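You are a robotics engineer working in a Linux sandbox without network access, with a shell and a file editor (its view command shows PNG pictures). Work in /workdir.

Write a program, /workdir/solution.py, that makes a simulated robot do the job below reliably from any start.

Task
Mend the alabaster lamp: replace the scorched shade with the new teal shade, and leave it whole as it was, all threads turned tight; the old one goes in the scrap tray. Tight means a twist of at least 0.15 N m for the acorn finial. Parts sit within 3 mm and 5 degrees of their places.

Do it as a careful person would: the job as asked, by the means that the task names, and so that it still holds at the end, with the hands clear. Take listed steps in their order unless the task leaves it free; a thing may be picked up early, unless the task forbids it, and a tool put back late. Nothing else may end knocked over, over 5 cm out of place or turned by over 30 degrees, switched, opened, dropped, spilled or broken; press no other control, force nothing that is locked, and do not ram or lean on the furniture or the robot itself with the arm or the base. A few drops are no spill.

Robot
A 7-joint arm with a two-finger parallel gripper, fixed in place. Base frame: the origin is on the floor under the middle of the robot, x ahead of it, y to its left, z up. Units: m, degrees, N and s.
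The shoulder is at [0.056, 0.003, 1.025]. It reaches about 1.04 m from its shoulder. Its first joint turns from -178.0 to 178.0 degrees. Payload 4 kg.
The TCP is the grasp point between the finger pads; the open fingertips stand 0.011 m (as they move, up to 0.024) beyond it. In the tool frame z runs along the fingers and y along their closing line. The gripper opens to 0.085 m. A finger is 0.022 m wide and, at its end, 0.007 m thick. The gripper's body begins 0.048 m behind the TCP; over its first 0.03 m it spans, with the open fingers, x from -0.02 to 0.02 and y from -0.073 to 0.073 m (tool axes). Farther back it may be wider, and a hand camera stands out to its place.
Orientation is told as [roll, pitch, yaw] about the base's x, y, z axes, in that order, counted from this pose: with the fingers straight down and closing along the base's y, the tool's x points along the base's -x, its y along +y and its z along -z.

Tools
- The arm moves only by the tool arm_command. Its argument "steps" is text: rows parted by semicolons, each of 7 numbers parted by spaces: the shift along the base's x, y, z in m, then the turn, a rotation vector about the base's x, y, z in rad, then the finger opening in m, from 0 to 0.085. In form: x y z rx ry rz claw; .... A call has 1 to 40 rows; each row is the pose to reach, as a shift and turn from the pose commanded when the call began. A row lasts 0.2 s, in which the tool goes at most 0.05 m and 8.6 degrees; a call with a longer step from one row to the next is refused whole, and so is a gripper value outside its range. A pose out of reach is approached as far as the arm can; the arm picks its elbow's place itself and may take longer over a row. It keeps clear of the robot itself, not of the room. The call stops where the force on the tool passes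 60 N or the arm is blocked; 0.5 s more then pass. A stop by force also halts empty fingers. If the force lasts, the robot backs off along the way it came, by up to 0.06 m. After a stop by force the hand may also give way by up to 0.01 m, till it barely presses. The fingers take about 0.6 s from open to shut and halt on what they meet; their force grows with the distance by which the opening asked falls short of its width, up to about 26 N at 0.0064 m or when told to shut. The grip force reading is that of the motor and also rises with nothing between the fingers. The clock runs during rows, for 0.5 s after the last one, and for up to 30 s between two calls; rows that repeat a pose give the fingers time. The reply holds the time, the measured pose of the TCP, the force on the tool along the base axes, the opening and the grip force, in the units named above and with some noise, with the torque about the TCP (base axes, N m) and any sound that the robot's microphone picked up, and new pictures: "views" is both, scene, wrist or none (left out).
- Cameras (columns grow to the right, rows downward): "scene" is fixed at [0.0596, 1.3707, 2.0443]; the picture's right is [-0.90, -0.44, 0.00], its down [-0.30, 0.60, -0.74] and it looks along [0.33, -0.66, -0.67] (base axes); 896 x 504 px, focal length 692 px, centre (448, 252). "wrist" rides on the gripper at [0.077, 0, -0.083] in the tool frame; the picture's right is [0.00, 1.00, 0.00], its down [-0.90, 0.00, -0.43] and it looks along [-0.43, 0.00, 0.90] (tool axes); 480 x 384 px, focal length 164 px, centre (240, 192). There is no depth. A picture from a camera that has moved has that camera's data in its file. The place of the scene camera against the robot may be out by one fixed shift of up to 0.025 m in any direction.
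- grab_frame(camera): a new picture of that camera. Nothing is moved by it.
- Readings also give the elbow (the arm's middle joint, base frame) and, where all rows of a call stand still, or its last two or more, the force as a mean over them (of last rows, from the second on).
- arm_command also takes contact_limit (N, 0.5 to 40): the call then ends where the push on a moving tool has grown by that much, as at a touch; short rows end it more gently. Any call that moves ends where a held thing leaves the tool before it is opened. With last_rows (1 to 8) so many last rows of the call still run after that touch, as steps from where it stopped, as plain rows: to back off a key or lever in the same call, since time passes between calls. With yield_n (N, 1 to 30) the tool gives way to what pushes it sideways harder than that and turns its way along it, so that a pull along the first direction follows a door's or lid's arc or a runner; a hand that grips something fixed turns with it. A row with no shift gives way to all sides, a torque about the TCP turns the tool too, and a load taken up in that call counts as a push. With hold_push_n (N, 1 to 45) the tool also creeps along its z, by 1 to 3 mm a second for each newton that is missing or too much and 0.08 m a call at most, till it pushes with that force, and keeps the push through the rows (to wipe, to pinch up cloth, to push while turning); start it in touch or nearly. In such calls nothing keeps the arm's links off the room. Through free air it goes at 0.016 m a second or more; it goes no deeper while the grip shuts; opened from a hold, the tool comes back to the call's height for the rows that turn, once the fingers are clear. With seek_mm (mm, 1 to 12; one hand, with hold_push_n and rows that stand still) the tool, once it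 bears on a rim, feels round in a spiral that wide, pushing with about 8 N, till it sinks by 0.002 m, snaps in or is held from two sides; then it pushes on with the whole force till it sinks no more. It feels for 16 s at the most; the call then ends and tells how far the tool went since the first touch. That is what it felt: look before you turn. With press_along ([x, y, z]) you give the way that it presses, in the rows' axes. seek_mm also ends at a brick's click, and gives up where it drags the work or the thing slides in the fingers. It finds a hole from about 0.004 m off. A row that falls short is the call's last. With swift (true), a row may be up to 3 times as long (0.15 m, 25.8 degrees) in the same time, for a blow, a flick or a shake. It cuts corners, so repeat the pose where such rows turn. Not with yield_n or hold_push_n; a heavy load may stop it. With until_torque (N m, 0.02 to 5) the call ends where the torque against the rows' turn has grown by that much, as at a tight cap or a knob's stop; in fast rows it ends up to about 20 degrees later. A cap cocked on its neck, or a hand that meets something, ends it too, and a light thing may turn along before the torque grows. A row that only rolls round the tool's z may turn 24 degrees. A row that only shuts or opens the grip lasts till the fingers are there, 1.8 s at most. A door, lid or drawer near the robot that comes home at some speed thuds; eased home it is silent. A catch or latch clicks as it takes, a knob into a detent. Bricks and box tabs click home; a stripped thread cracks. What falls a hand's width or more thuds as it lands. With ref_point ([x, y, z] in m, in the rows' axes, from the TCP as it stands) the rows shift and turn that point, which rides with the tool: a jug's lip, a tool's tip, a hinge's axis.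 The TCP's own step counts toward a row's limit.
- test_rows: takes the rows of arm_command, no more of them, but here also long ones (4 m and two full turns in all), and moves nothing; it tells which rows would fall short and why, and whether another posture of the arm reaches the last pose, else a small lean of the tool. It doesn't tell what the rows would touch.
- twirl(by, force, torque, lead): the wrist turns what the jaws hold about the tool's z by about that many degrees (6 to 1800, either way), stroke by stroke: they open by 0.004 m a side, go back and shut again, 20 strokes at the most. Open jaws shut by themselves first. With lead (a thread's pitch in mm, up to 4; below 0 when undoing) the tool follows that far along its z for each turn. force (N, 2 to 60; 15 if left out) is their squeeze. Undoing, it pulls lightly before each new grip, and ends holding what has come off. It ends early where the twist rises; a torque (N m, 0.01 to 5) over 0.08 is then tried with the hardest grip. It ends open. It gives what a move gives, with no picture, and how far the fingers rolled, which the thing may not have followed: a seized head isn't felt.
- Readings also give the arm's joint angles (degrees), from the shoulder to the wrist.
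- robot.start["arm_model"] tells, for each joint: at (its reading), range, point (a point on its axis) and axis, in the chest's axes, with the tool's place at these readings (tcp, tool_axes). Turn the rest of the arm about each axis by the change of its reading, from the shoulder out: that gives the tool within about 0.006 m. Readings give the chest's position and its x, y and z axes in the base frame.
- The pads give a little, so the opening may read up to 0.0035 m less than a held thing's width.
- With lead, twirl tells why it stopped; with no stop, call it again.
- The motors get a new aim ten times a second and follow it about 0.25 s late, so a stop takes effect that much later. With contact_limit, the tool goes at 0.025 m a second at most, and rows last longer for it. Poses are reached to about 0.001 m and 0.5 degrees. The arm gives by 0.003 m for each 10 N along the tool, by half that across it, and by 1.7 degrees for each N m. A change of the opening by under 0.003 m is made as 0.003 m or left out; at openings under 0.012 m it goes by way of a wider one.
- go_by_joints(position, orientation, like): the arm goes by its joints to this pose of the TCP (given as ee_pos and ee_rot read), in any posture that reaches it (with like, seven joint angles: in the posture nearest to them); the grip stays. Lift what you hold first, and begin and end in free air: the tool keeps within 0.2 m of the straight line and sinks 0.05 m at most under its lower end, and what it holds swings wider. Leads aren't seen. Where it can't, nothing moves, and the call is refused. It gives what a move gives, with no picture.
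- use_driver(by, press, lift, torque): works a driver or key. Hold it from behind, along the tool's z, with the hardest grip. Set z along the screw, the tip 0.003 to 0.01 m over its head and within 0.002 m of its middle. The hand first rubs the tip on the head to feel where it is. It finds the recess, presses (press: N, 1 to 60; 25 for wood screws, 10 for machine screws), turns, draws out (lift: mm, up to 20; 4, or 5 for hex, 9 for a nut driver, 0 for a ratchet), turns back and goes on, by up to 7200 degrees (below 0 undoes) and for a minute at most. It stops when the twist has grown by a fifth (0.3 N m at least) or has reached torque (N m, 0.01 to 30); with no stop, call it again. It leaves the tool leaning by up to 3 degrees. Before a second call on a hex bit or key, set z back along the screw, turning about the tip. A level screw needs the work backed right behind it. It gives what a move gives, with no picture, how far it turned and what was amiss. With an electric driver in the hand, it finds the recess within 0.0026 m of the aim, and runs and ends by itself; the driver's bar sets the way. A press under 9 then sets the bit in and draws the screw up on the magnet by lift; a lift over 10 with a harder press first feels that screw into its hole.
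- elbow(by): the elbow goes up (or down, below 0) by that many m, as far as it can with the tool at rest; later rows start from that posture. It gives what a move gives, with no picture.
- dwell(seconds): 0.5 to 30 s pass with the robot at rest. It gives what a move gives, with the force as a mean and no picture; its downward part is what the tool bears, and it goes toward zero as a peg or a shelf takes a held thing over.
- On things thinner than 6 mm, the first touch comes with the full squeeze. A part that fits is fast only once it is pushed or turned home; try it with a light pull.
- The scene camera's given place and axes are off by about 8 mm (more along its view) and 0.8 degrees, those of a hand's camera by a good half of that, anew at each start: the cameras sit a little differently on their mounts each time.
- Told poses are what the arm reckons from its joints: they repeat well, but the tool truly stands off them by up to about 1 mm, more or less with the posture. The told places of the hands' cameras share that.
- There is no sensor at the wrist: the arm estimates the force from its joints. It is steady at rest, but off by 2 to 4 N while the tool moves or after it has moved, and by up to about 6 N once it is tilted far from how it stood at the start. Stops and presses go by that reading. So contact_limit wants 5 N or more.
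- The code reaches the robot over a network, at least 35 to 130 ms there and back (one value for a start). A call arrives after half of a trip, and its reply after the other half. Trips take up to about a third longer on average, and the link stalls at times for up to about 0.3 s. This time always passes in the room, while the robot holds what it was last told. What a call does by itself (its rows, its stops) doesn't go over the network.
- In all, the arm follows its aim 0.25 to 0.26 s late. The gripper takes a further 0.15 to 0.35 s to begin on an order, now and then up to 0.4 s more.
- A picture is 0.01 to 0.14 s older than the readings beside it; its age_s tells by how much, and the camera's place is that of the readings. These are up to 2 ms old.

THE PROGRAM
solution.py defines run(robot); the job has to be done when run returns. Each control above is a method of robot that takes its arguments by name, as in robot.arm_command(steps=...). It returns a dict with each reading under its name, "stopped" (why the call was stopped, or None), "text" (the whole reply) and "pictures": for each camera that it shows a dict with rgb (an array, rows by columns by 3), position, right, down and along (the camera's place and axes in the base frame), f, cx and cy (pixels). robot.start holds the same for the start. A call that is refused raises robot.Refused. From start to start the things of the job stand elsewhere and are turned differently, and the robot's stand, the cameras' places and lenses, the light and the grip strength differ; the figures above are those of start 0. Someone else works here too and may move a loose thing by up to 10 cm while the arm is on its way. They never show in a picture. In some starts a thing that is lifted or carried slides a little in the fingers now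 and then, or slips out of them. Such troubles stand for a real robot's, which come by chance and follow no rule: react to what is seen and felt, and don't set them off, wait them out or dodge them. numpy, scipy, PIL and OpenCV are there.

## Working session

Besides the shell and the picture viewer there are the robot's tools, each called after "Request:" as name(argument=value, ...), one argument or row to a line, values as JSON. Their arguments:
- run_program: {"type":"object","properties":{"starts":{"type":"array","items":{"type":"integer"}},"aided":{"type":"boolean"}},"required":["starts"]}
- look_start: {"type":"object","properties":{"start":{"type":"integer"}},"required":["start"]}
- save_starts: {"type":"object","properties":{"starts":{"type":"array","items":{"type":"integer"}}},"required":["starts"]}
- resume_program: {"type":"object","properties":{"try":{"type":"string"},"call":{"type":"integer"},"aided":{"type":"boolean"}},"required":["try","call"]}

Start 0 reads:
time: 0.0
ee_pos: [0.3689, -0.0731, 1.1697]
ee_rot: [-0.1, 0.0, -0.1]
force: [0.1, 0.1, -0.1]
moment: [0.01, 0.02, -0.03]
grip_width: 0.0851
finger_force: 0.1
joint angles: [-126.8, -24.5, -74.1, 81.7, -24.2, 104.1, -132.2]
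elbow: [0.16, 0.1499, 1.4051]
chest position: [0.0001, 0.0001, 1.0248]
chest axes: [[1.0, 0.0, 0.0], [0.0, 1.0, 0.0], [0.0, 0.0, 1.0]]
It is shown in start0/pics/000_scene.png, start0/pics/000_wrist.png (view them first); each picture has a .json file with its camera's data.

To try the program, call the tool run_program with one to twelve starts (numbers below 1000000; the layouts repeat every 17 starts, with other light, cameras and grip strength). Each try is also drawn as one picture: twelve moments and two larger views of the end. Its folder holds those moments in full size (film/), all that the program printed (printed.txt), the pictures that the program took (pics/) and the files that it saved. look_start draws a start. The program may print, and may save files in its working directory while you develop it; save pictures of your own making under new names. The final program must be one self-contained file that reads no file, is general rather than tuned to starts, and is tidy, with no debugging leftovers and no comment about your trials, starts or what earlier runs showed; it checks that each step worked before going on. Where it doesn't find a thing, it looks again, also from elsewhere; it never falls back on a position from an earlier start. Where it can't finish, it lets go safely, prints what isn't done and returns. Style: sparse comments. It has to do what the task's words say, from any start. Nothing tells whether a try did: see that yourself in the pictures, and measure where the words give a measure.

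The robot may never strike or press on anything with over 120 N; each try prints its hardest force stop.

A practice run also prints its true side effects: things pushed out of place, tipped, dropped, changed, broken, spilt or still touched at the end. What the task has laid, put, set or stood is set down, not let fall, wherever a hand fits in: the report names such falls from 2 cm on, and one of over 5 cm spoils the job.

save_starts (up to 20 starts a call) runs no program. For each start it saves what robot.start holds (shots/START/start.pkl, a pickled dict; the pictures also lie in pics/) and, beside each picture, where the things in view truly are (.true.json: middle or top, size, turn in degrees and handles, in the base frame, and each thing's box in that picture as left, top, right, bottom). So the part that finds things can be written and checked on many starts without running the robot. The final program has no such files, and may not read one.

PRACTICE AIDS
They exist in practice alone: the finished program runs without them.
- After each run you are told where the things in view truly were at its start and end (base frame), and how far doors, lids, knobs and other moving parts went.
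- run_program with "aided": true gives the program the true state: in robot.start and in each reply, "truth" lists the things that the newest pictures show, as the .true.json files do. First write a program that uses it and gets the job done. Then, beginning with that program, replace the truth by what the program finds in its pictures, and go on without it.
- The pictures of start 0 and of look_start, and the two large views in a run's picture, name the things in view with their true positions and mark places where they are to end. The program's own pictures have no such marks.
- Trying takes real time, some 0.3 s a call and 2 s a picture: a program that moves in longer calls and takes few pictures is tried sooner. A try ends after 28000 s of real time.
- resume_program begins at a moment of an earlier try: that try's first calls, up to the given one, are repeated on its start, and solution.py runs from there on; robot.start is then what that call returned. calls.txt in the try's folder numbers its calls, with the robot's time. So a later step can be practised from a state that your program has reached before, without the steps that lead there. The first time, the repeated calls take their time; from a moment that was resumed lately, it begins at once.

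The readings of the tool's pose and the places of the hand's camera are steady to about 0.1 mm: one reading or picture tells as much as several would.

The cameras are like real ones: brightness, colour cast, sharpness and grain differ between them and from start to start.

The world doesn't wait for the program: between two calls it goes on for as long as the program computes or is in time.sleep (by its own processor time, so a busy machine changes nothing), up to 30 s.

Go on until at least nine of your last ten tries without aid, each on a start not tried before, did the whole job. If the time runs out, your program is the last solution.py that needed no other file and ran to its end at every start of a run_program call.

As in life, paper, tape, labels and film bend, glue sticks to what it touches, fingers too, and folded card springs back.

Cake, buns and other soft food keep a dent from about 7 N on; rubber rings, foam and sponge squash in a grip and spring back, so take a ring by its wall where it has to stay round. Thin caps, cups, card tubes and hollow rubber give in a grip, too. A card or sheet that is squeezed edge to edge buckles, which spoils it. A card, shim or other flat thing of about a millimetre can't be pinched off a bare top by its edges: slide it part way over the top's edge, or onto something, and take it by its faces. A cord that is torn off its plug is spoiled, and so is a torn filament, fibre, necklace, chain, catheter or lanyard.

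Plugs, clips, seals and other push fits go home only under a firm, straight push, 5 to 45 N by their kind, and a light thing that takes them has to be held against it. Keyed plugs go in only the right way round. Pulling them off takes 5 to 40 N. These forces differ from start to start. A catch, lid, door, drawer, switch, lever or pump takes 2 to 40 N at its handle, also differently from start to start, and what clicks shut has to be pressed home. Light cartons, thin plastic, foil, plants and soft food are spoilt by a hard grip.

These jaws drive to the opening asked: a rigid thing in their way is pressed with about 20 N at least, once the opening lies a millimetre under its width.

```bash
cd /workdir; ls -laR . | head -50; cat start0/pics/*.json; nproc; python3 -V
```

```text
.:
total 16
drwxr-xr-x  4 agent agent 4096 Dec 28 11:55 .
drwxr-xr-x 22 root  root  4096 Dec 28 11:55 ..
drwxr-xr-x  2 agent agent 4096 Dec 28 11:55 pics
drwxr-xr-x  3 agent agent 4096 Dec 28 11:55 start0

./pics:
total 8
drwxr-xr-x 2 agent agent 4096 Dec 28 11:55 .
drwxr-xr-x 4 agent agent 4096 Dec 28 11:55 ..

./start0:
total 12
drwxr-xr-x 3 agent agent 4096 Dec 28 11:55 .
drwxr-xr-x 4 agent agent 4096 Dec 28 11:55 ..
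drwxr-xr-x 2 agent agent 4096 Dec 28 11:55 pics

./start0/pics:
total 884
drwxr-xr-x 2 agent agent   4096 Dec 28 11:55 .
drwxr-xr-x 3 agent agent   4096 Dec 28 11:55 ..
-rw-r--r-- 1 agent agent    199 Jan  1  1970 000_scene.json
-rw-r--r-- 1 agent agent 673991 Jan  1  1970 000_scene.png
-rw-r--r-- 1 agent agent    198 Jan  1  1970 000_wrist.json
-rw-r--r-- 1 agent agent 211409 Jan  1  1970 000_wrist.png
{"position": [0.0596, 1.3707, 2.0443], "right": [-0.8964, -0.4432, 0.0], "down": [-0.2985, 0.6039, -0.7391], "along": [0.3275, -0.6625, -0.6736], "f": 692.4, "cx": 448.0, "cy": 252.0, "age_s": 0.039}{"position": [0.2927, -0.0732, 1.2528], "right": [0.0035, 1.0, -0.0007], "down": [0.9031, -0.0029, 0.4295], "along": [0.4295, -0.0021, -0.9031], "f": 163.9, "cx": 240.0, "cy": 192.0, "age_s": 0.043}2
Python 3.13.15
```

View /workdir/start0/pics/000_scene.png

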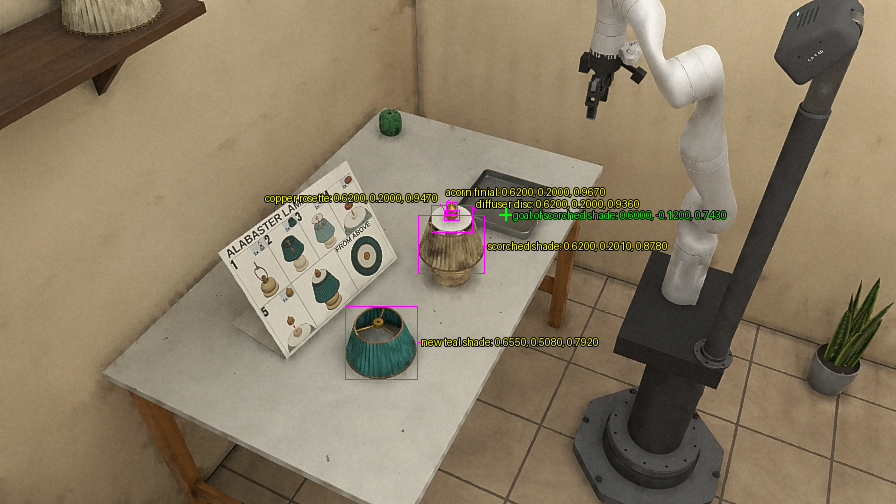

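View /workdir/start0/pics/000_wrist.png

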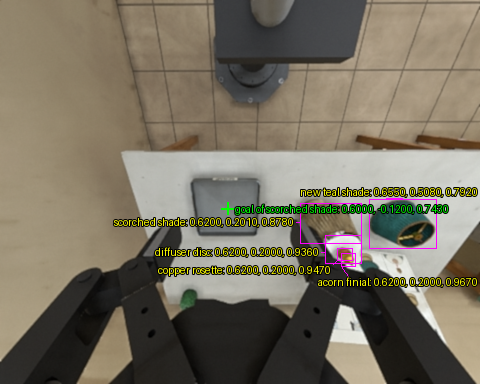

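Request:
save_starts(
  starts=[0,1,2,3,4,5,6,7,8,9,10,11,12,13,14,15,16],
)

```text
shots/0: start.pkl, pics/000_scene.true.json, pics/000_wrist.true.json
shots/1: start.pkl, pics/000_scene.true.json, pics/000_wrist.true.json
shots/2: start.pkl, pics/000_scene.true.json, pics/000_wrist.true.json
shots/3: start.pkl, pics/000_scene.true.json, pics/000_wrist.true.json
shots/4: start.pkl, pics/000_scene.true.json, pics/000_wrist.true.json
shots/5: start.pkl, pics/000_scene.true.json, pics/000_wrist.true.json
shots/6: start.pkl, pics/000_scene.true.json, pics/000_wrist.true.json
shots/7: start.pkl, pics/000_scene.true.json, pics/000_wrist.true.json
shots/8: start.pkl, pics/000_scene.true.json, pics/000_wrist.true.json
shots/9: start.pkl, pics/000_scene.true.json, pics/000_wrist.true.json
shots/10: start.pkl, pics/000_scene.true.json, pics/000_wrist.true.json
shots/11: start.pkl, pics/000_scene.true.json, pics/000_wrist.true.json
shots/12: start.pkl, pics/000_scene.true.json, pics/000_wrist.true.json
shots/13: start.pkl, pics/000_scene.true.json, pics/000_wrist.true.json
shots/14: start.pkl, pics/000_scene.true.json, pics/000_wrist.true.json
shots/15: start.pkl, pics/000_scene.true.json, pics/000_wrist.true.json
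shots/16: start.pkl, pics/000_scene.true.json, pics/000_wrist.true.json
```

```bash
cd /workdir; ls -R shots | head -30; cat shots/0/pics/*.true.json; python3 -c "
import pickle
d=pickle.load(open('shots/0/start.pkl','rb'))
for k,v in d.items():
    if k!='pictures': print(k,':',v)
"
```

```text
shots:
0
1
10
11
12
13
14
15
16
2
3
4
5
6
7
8
9

shots/0:
pics
start.pkl

shots/0/pics:
000_scene.json
000_scene.png
000_scene.true.json
000_wrist.json
000_wrist.png
000_wrist.true.json
{"time_s": 0.0, "things": [{"name": "new teal shade", "centre": [0.655, 0.508, 0.792], "size": [0.168, 0.169, 0.104], "yaw": 167.0, "tilt": 0, "foot_top_z": [0.74, 0.844], "handles": [[0.654, 0.508, 0.839]], "box": [345, 306, 417, 379]}, {"name": "diffuser disc", "centre": [0.62, 0.2, 0.936], "size": [0.098, 0.098, 0.012], "yaw": -90.0, "tilt": 0, "foot_top_z": [0.93, 0.942], "box": [431, 205, 472, 232]}, {"name": "copper rosette", "centre": [0.62, 0.2, 0.947], "size": [0.031, 0.031, 0.01], "yaw": -90.0, "tilt": 0, "foot_top_z": [0.942, 0.952], "box": [444, 210, 459, 220]}, {"name": "acorn finial", "centre": [0.62, 0.2, 0.967], "size": [0.026, 0.026, 0.03], "yaw": -90.0, "tilt": 0, "foot_top_z": [0.952, 0.982], "box": [446, 202, 457, 214]}, {"name": "scorched shade", "centre": [0.62, 0.201, 0.878], "size": [0.168, 0.169, 0.104], "yaw": -90.0, "tilt": 0, "foot_top_z": [0.826, 0.93], "handles": [[0.62, 0.2, 0.925]], "box": [418, 215, 484, 273]}, {"name": "scrap tray", "top": [0.6, -0.12, 0.743], "size": [0.216, 0.216], "yaw": -90.0}]}{"time_s": 0.0, "things": [{"name": "new teal shade", "centre": [0.655, 0.508, 0.792], "size": [0.168, 0.169, 0.104], "yaw": 167.0, "tilt": 0, "foot_top_z": [0.74, 0.844], "handles": [[0.654, 0.508, 0.839]], "box": [369, 199, 436, 248]}, {"name": "diffuser disc", "centre":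 [0.62, 0.2, 0.936], "size": [0.098, 0.098, 0.012], "yaw": -90.0, "tilt": 0, "foot_top_z": [0.93, 0.942], "box": [325, 235, 361, 263]}, {"name": "copper rosette", "centre": [0.62, 0.2, 0.947], "size": [0.031, 0.031, 0.01], "yaw": -90.0, "tilt": 0, "foot_top_z": [0.942, 0.952], "box": [337, 248, 352, 260]}, {"name": "acorn finial", "centre": [0.62, 0.2, 0.967], "size": [0.026, 0.026, 0.03], "yaw": -90.0, "tilt": 0, "foot_top_z": [0.952, 0.982], "box": [341, 253, 355, 266]}, {"name": "scorched shade", "centre": [0.62, 0.201, 0.878], "size": [0.168, 0.169, 0.104], "yaw": -90.0, "tilt": 0, "foot_top_z": [0.826, 0.93], "handles": [[0.62, 0.2, 0.925]], "box": [300, 203, 361, 243]}, {"name": "scrap tray", "top": [0.6, -0.12, 0.743], "size": [0.216, 0.216], "yaw": -90.0}]}stopped : None
text : time: 0.0
ee_pos: [0.3689, -0.0731, 1.1697]
ee_rot: [-0.1, 0.0, -0.1]
force: [0.1, 0.1, -0.1]
moment: [0.01, 0.02, -0.03]
grip_width: 0.0851
finger_force: 0.1
joint angles: [-126.8, -24.5, -74.1, 81.7, -24.2, 104.1, -132.2]
elbow: [0.16, 0.1499, 1.4051]
chest position: [0.0001, 0.0001, 1.0248]
chest axes: [[1.0, 0.0, 0.0], [0.0, 1.0, 0.0], [0.0, 0.0, 1.0]]
time : 0.0
ee_pos : [0.3689, -0.0731, 1.1697]
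ee_rot : [-0.1, 0.0, -0.1]
force : [0.1, 0.1, -0.1]
moment : [0.01, 0.02, -0.03]
grip_width : 0.0851
finger_force : 0.1
joint angles : [-126.8, -24.5, -74.1, 81.7, -24.2, 104.1, -132.2]
elbow : [0.16, 0.1499, 1.4051]
chest position : [0.0001, 0.0001, 1.0248]
chest axes : [[1.0, 0.0, 0.0], [0.0, 1.0, 0.0], [0.0, 0.0, 1.0]]
arm_model : {'at': [-126.79, -24.46, -74.1, 81.71, -24.17, 104.05, -132.2], 'range': [[-175.0, 175.0], [-126.0, 126.0], [-175.0, 175.0], [2.0, 145.0], [-175.0, 175.0], [-117.0, 117.0], [-175.0, 175.0]], 'point': [[0.06, 0.0, -0.1284], [0.0557, 0.0032, 0.0], [0.1028, 0.0768, 0.1915], [0.1597, 0.15, 0.3805], [0.2999, 0.0034, 0.4287], [0.3689, -0.0728, 0.4545], [0.369, -0.0729, 0.287]], 'axis': [[0.0, 0.0, 1.0], [0.8008, -0.5989, 0.0], [-0.248, -0.3316, -0.9103], [0.7437, 0.537, -0.3982], [-0.6501, 0.7198, -0.2435], [0.7423, 0.67, -0.0012], [0.0004, 0.0013, 1.0]], 'slides': [False, False, False, False, False, False, False], 'tcp': [0.3689, -0.073, 0.145], 'tool_axes': [[-1.0, 0.0023, 0.0004], [0.0023, 1.0, -0.0013], [-0.0004, -0.0013, -1.0]]}
```

```bash
cd /workdir; python3 -c "
import json,pickle
for s in range(17):
    t=json.load(open(f'shots/{s}/pics/000_scene.true.json'))
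    d=pickle.load(open(f'shots/{s}/start.pkl','rb'))
    print(s,d['ee_pos'],d['ee_rot'],d['chest position'],d['joint angles'], d['pictures']['scene']['position'],d['pictures']['scene']['f'],d['pictures']['wrist']['f'])
    for x in t['things']: print('    ',x['name'],x.get('centre',x.get('top')),x['size'],x['yaw'],x.get('foot_top_z'))
"
python3 -c "
from PIL import Image
W=Image.new('RGB',(896*2,504*3))
for k in range(3):
  for i in range(6):
    s=k*6+i
    if s<17: W.paste(Image.open(f'shots/{s}/pics/000_scene.png'),((i%2)*896,(i//2)*504))
  W.save(f'pics/m{k}.png')
im=Image.open('shots/0/pics/000_scene.png').crop((200,140,520,400)).resize((1600,1300),Image.LANCZOS); im.save('pics/c0.png')
"
```

```text
0 [0.3689, -0.0731, 1.1697] [-0.1, 0.0, -0.1] [0.0001, 0.0001, 1.0248] [-126.8, -24.5, -74.1, 81.7, -24.2, 104.1, -132.2] [0.0596 1.3707 2.0443] 692.4 163.9
     new teal shade [0.655, 0.508, 0.792] [0.168, 0.169, 0.104] 167.0 [0.74, 0.844]
     diffuser disc [0.62, 0.2, 0.936] [0.098, 0.098, 0.012] -90.0 [0.93, 0.942]
     copper rosette [0.62, 0.2, 0.947] [0.031, 0.031, 0.01] -90.0 [0.942, 0.952]
     acorn finial [0.62, 0.2, 0.967] [0.026, 0.026, 0.03] -90.0 [0.952, 0.982]
     scorched shade [0.62, 0.201, 0.878] [0.168, 0.169, 0.104] -90.0 [0.826, 0.93]
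     scrap tray [0.6, -0.12, 0.743] [0.216, 0.216] -90.0 None
1 [0.3581, 0.1159, 1.2242] [0.0, -0.2, 0.0] [0.0001, 0.0, 1.0248] [127.6, -16.8, 80.8, 72.9, 17.6, 108.9, 138.8] [-0.1667  0.7296  1.9413] 692.4 163.9
     new teal shade [0.515, 0.488, 0.792] [0.168, 0.169, 0.104] -60.0 [0.74, 0.844]
     diffuser disc [0.57, 0.2, 0.936] [0.098, 0.098, 0.012] -90.0 [0.93, 0.942]
     copper rosette [0.57, 0.2, 0.947] [0.031, 0.031, 0.01] -90.0 [0.942, 0.952]
     acorn finial [0.57, 0.2, 0.967] [0.026, 0.026, 0.03] -90.0 [0.952, 0.982]
     scorched shade [0.57, 0.201, 0.878] [0.168, 0.169, 0.104] -90.0 [0.826, 0.93]
     scrap tray [0.55, -0.12, 0.743] [0.216, 0.216] -90.0 None
     pygmy bulb [0.57, 0.2, 0.859] [0.032, 0.032, 0.056] -90.0 [0.831, 0.887]
2 [0.3753, -0.0307, 1.2024] [0.0, -0.1, -0.1] [0.0, -0.0, 1.0247] [105.5, -27.0, 69.5, 78.1, 26.9, 109.8, 151.5] [0.0094 0.9135 1.748 ] 692.4 163.9
     new teal shade [0.735, 0.466, 0.792] [0.168, 0.169, 0.104] 157.0 [0.74, 0.844]
     diffuser disc [0.67, 0.15, 0.936] [0.098, 0.098, 0.012] -90.0 [0.93, 0.942]
     copper rosette [0.67, 0.15, 0.947] [0.031, 0.031, 0.01] -90.0 [0.942, 0.952]
     acorn finial [0.67, 0.15, 0.967] [0.026, 0.026, 0.03] -90.0 [0.952, 0.982]
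     scorched shade [0.67, 0.151, 0.878] [0.168, 0.169, 0.104] -90.0 [0.826, 0.93]
     scrap tray [0.65, -0.17, 0.743] [0.216, 0.216] -90.0 None
3 [0.3729, -0.0503, 1.171] [-0.1, 0.0, 0.0] [0.0001, -0.0002, 1.0249] [-123.5, -26.1, -72.2, 81.6, -25.7, 105.2, -134.1] [0.4599 0.8509 1.928 ] 692.4 163.9
     new teal shade [0.623, 0.249, 0.792] [0.168, 0.169, 0.104] -42.0 [0.74, 0.844]
     diffuser disc [0.62, 0.0, 0.936] [0.098, 0.098, 0.012] -90.0 [0.93, 0.942]
     copper rosette [0.62, 0.0, 0.947] [0.031, 0.031, 0.01] -90.0 [0.942, 0.952]
     acorn finial [0.62, 0.0, 0.967] [0.026, 0.026, 0.03] -90.0 [0.952, 0.982]
     scorched shade [0.62, 0.001, 0.878] [0.168, 0.169, 0.104] -90.0 [0.826, 0.93]
     scrap tray [0.6, -0.32, 0.743] [0.216, 0.216] -90.0 None
     pygmy bulb [0.62, 0.0, 0.859] [0.032, 0.032, 0.056] -90.0 [0.831, 0.887]
4 [0.307, 0.3007, 1.1036] [0.2, 0.0, -0.2] [0.0002, -0.0, 1.0249] [50.2, 10.3, -0.2, 84.4, -0.1, 85.1, 129.5] [ 0.1417 -0.5567  1.9067] 692.4 163.9
     new teal shade [0.637, 0.495, 0.792] [0.168, 0.169, 0.104] -27.0 [0.74, 0.844]
     diffuser disc [0.67, 0.2, 0.936] [0.098, 0.098, 0.012] -90.0 [0.93, 0.942]
     copper rosette [0.67, 0.2, 0.947] [0.031, 0.031, 0.01] -90.0 [0.942, 0.952]
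     acorn finial [0.67, 0.2, 0.967] [0.026, 0.026, 0.03] -90.0 [0.952, 0.982]
     scorched shade [0.67, 0.201, 0.878] [0.168, 0.169, 0.104] -90.0 [0.826, 0.93]
     scrap tray [0.65, -0.12, 0.743] [0.216, 0.216] -90.0 None
     pygmy bulb [0.67, 0.2, 0.859] [0.032, 0.032, 0.056] -90.0 [0.831, 0.887]
5 [0.3643, -0.2809, 1.1032] [0.0, 0.0, 0.1] [0.0, -0.0, 1.0247] [-37.2, 13.6, 7.6, 80.3, -1.8, 86.2, -135.2] [0.2262 0.4585 1.7222] 692.4 163.9
     new teal shade [0.627, 0.257, 0.792] [0.168, 0.169, 0.104] -14.0 [0.74, 0.844]
     diffuser disc [0.57, 0.05, 0.936] [0.098, 0.098, 0.012] -90.0 [0.93, 0.942]
     copper rosette [0.57, 0.05, 0.947] [0.031, 0.031, 0.01] -90.0 [0.942, 0.952]
     acorn finial [0.57, 0.05, 0.967] [0.026, 0.026, 0.03] -90.0 [0.952, 0.982]
     scorched shade [0.57, 0.051, 0.878] [0.168, 0.169, 0.104] -90.0 [0.826, 0.93]
     scrap tray [0.55, -0.27, 0.743] [0.216, 0.216] -90.0 None
     scrap tray [0.55, -0.27, 0.755] [0.23, 0.23, 0.03] -90.0 [0.74, 0.77]
6 [0.3693, -0.0734, 1.1466] [0.0, -0.1, 0.0] [-0.0001, -0.0001, 1.0247] [-126.7, -26.8, -72.5, 86.2, -26.0, 101.2, -129.2] [ 0.4597 -0.6425  1.5888] 508.8 163.9
     new teal shade [0.476, 0.346, 0.792] [0.168, 0.169, 0.104] -162.0 [0.74, 0.844]
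     diffuser disc [0.57, 0.05, 0.936] [0.098, 0.098, 0.012] -90.0 [0.93, 0.942]
     copper rosette [0.57, 0.05, 0.947] [0.031, 0.031, 0.01] -90.0 [0.942, 0.952]
     acorn finial [0.57, 0.05, 0.967] [0.026, 0.026, 0.03] -90.0 [0.952, 0.982]
     scorched shade [0.57, 0.051, 0.878] [0.168, 0.169, 0.104] -90.0 [0.826, 0.93]
     scrap tray [0.55, -0.27, 0.743] [0.216, 0.216] -90.0 None
     pygmy bulb [0.57, 0.05, 0.859] [0.032, 0.032, 0.056] -90.0 [0.831, 0.887]
     alabaster lamp base [0.57, 0.05, 0.85] [0.104, 0.104, 0.22] -90.0 [0.74, 0.96]
7 [0.29, 0.2397, 1.133] [0.1, 0.0, -0.1] [-0.0001, -0.0, 1.0248] [45.4, 2.4, -0.6, 88.1, 0.0, 89.4, 134.0] [ 0.3285 -0.6839  1.6156] 592.2 163.9
     new teal shade [0.629, 0.245, 0.792] [0.168, 0.169, 0.104] 80.0 [0.74, 0.844]
     diffuser disc [0.67, 0.0, 0.936] [0.098, 0.098, 0.012] -90.0 [0.93, 0.942]
     copper rosette [0.67, 0.0, 0.947] [0.031, 0.031, 0.01] -90.0 [0.942, 0.952]
     acorn finial [0.67, 0.0, 0.967] [0.026, 0.026, 0.03] -90.0 [0.952, 0.982]
     scorched shade [0.67, 0.001, 0.878] [0.168, 0.169, 0.104] -90.0 [0.826, 0.93]
     scrap tray [0.65, -0.32, 0.743] [0.216, 0.216] -90.0 None
8 [0.3072, 0.3085, 1.1037] [0.1, -0.2, -0.1] [0.0001, 0.0001, 1.0248] [51.3, 11.1, 0.2, 83.4, 0.0, 85.3, 128.8] [-0.0355 -0.5092  1.937 ] 692.4 163.9
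     new teal shade [0.559, 0.483, 0.792] [0.168, 0.169, 0.104] 37.0 [0.74, 0.844]
     diffuser disc [0.62, 0.15, 0.936] [0.098, 0.098, 0.012] -90.0 [0.93, 0.942]
     copper rosette [0.62, 0.15, 0.947] [0.031, 0.031, 0.01] -90.0 [0.942, 0.952]
     acorn finial [0.62, 0.15, 0.967] [0.026, 0.026, 0.03] -90.0 [0.952, 0.982]
     scorched shade [0.62, 0.151, 0.878] [0.168, 0.169, 0.104] -90.0 [0.826, 0.93]
     scrap tray [0.6, -0.17, 0.743] [0.216, 0.216] -90.0 None
     pygmy bulb [0.62, 0.15, 0.859] [0.032, 0.032, 0.056] -90.0 [0.831, 0.887]
9 [0.3824, 0.2473, 1.1609] [0.0, 0.0, -0.1] [-0.0001, 0.0, 1.0248] [34.5, 13.1, -3.9, 70.4, 0.9, 96.5, 141.7] [0.2602 0.8917 1.497 ] 566.0 163.9
     new teal shade [0.531, 0.414, 0.792] [0.168, 0.169, 0.104] -149.0 [0.74, 0.844]
     diffuser disc [0.52, 0.15, 0.936] [0.098, 0.098, 0.012] -90.0 [0.93, 0.942]
     copper rosette [0.52, 0.15, 0.947] [0.031, 0.031, 0.01] -90.0 [0.942, 0.952]
     acorn finial [0.52, 0.15, 0.967] [0.026, 0.026, 0.03] -90.0 [0.952, 0.982]
     scorched shade [0.52, 0.151, 0.878] [0.168, 0.169, 0.104] -90.0 [0.826, 0.93]
     scrap tray [0.5, -0.17, 0.743] [0.216, 0.216] -90.0 None
     pygmy bulb [0.52, 0.15, 0.859] [0.032, 0.032, 0.056] -90.0 [0.831, 0.887]
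     alabaster lamp base [0.52, 0.15, 0.85] [0.104, 0.104, 0.22] -90.0 [0.74, 0.96]
10 [0.4249, 0.1751, 1.1026] [0.0, 0.1, 0.0] [0.0, 0.0001, 1.0249] [-4.3, 16.7, -41.1, 80.7, 10.9, 86.8, 143.8] [-0.0984  0.6077  1.4661] 573.1 163.9
     new teal shade [0.503, 0.443, 0.792] [0.168, 0.169, 0.104] 155.0 [0.74, 0.844]
     diffuser disc [0.57, 0.15, 0.936] [0.098, 0.098, 0.012] -90.0 [0.93, 0.942]
     copper rosette [0.57, 0.15, 0.947] [0.031, 0.031, 0.01] -90.0 [0.942, 0.952]
     acorn finial [0.57, 0.15, 0.967] [0.026, 0.026, 0.03] -90.0 [0.952, 0.982]
     scorched shade [0.57, 0.151, 0.878] [0.168, 0.169, 0.104] -90.0 [0.826, 0.93]
     scrap tray [0.55, -0.17, 0.743] [0.216, 0.216] -90.0 None
     pygmy bulb [0.57, 0.15, 0.859] [0.032, 0.032, 0.056] -90.0 [0.831, 0.887]
     alabaster lamp base [0.57, 0.15, 0.85] [0.104, 0.104, 0.22] -90.0 [0.74, 0.96]
11 [0.3594, 0.1118, 1.1762] [0.0, 0.0, -0.1] [0.0003, -0.0, 1.0249] [1.4, 1.7, -19.6, 81.1, 0.6, 97.3, 159.0] [0.2997 0.8524 1.4816] 526.7 163.9
     new teal shade [0.61, 0.438, 0.792] [0.168, 0.169, 0.104] -8.0 [0.74, 0.844]
     diffuser disc [0.57, 0.05, 0.936] [0.098, 0.098, 0.012] -90.0 [0.93, 0.942]
     copper rosette [0.57, 0.05, 0.947] [0.031, 0.031, 0.01] -90.0 [0.942, 0.952]
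     acorn finial [0.57, 0.05, 0.967] [0.026, 0.026, 0.03] -90.0 [0.952, 0.982]
     scorched shade [0.57, 0.051, 0.878] [0.168, 0.169, 0.104] -90.0 [0.826, 0.93]
     scrap tray [0.55, -0.27, 0.743] [0.216, 0.216] -90.0 None
12 [0.3713, -0.3097, 1.1445] [0.0, 0.0, -0.1] [-0.0, -0.0001, 1.0249] [-37.0, 17.3, 12.1, 67.9, -3.6, 95.1, -131.8] [0.3261 0.5613 1.7568] 493.3 163.9
     new teal shade [0.549, 0.412, 0.792] [0.168, 0.169, 0.104] -178.0 [0.74, 0.844]
     diffuser disc [0.57, 0.05, 0.936] [0.098, 0.098, 0.012] -90.0 [0.93, 0.942]
     copper rosette [0.57, 0.05, 0.947] [0.031, 0.031, 0.01] -90.0 [0.942, 0.952]
     acorn finial [0.57, 0.05, 0.967] [0.026, 0.026, 0.03] -90.0 [0.952, 0.982]
     scorched shade [0.57, 0.051, 0.878] [0.168, 0.169, 0.104] -90.0 [0.826, 0.93]
     scrap tray [0.55, -0.27, 0.743] [0.216, 0.216] -90.0 None
     scrap tray [0.55, -0.27, 0.755] [0.23, 0.23, 0.03] -90.0 [0.74, 0.77]
13 [0.3416, 0.3076, 1.1707] [0.0, 0.0, 0.0] [0.0002, -0.0, 1.0247] [48.4, 14.6, 1.5, 66.5, -0.4, 98.9, 133.1] [0.5974 0.9495 1.5901] 542.7 163.9
     new teal shade [0.692, 0.408, 0.792] [0.168, 0.169, 0.104] 82.0 [0.74, 0.844]
     diffuser disc [0.67, 0.15, 0.936] [0.098, 0.098, 0.012] -90.0 [0.93, 0.942]
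     copper rosette [0.67, 0.15, 0.947] [0.031, 0.031, 0.01] -90.0 [0.942, 0.952]
     acorn finial [0.67, 0.15, 0.967] [0.026, 0.026, 0.03] -90.0 [0.952, 0.982]
     scorched shade [0.67, 0.151, 0.878] [0.168, 0.169, 0.104] -90.0 [0.826, 0.93]
     scrap tray [0.65, -0.17, 0.743] [0.216, 0.216] -90.0 None
14 [0.2883, 0.3581, 1.1033] [0.1, 0.0, 0.0] [0.0001, 0.0, 1.0246] [57.7, 15.2, 0.6, 78.1, -0.2, 86.6, 122.9] [0.3247 0.6819 1.7137] 581.2 163.9
     new teal shade [0.574, 0.445, 0.792] [0.168, 0.169, 0.104] 77.0 [0.74, 0.844]
     diffuser disc [0.57, 0.15, 0.936] [0.098, 0.098, 0.012] -90.0 [0.93, 0.942]
     copper rosette [0.57, 0.15, 0.947] [0.031, 0.031, 0.01] -90.0 [0.942, 0.952]
     acorn finial [0.57, 0.15, 0.967] [0.026, 0.026, 0.03] -90.0 [0.952, 0.982]
     scorched shade [0.57, 0.151, 0.878] [0.168, 0.169, 0.104] -90.0 [0.826, 0.93]
     scrap tray [0.55, -0.17, 0.743] [0.216, 0.216] -90.0 None
     pygmy bulb [0.57, 0.15, 0.859] [0.032, 0.032, 0.056] -90.0 [0.831, 0.887]
15 [0.3737, 0.042, 1.1373] [-0.1, 0.1, -0.1] [0.0001, -0.0001, 1.0248] [110.6, -23.6, 73.1, 91.0, 22.7, 95.8, 143.3] [0.1081 0.5715 1.5114] 574.5 163.9
     new teal shade [0.634, 0.387, 0.792] [0.168, 0.169, 0.104] -87.0 [0.74, 0.844]
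     diffuser disc [0.72, 0.05, 0.936] [0.098, 0.098, 0.012] -90.0 [0.93, 0.942]
     copper rosette [0.72, 0.05, 0.947] [0.031, 0.031, 0.01] -90.0 [0.942, 0.952]
     acorn finial [0.72, 0.05, 0.967] [0.026, 0.026, 0.03] -90.0 [0.952, 0.982]
     scorched shade [0.72, 0.051, 0.878] [0.168, 0.169, 0.104] -90.0 [0.826, 0.93]
     scrap tray [0.7, -0.27, 0.743] [0.216, 0.216] -90.0 None
     pygmy bulb [0.72, 0.05, 0.859] [0.032, 0.032, 0.056] -90.0 [0.831, 0.887]
16 [0.4533, -0.0786, 1.103] [-0.1, 0.1, 0.0] [-0.0001, -0.0001, 1.0247] [12.6, 12.6, 31.2, 83.1, -6.4, 86.1, -161.6] [-0.0155  0.5375  1.4823] 606.3 163.9
     new teal shade [0.586, 0.328, 0.792] [0.168, 0.169, 0.104] -117.0 [0.74, 0.844]
     diffuser disc [0.57, 0.05, 0.936] [0.098, 0.098, 0.012] -90.0 [0.93, 0.942]
     copper rosette [0.57, 0.05, 0.947] [0.031, 0.031, 0.01] -90.0 [0.942, 0.952]
     acorn finial [0.57, 0.05, 0.967] [0.026, 0.026, 0.03] -90.0 [0.952, 0.982]
     scorched shade [0.57, 0.051, 0.878] [0.168, 0.169, 0.104] -90.0 [0.826, 0.93]
     scrap tray [0.55, -0.27, 0.743] [0.216, 0.216] -90.0 None
     pygmy bulb [0.57, 0.05, 0.859] [0.032, 0.032, 0.056] -90.0 [0.831, 0.887]
     alabaster lamp base [0.57, 0.05, 0.85] [0.104, 0.104, 0.22] -90.0 [0.74, 0.96]
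     scrap tray [0.55, -0.27, 0.755] [0.23, 0.23, 0.03] -90.0 [0.74, 0.77]
```

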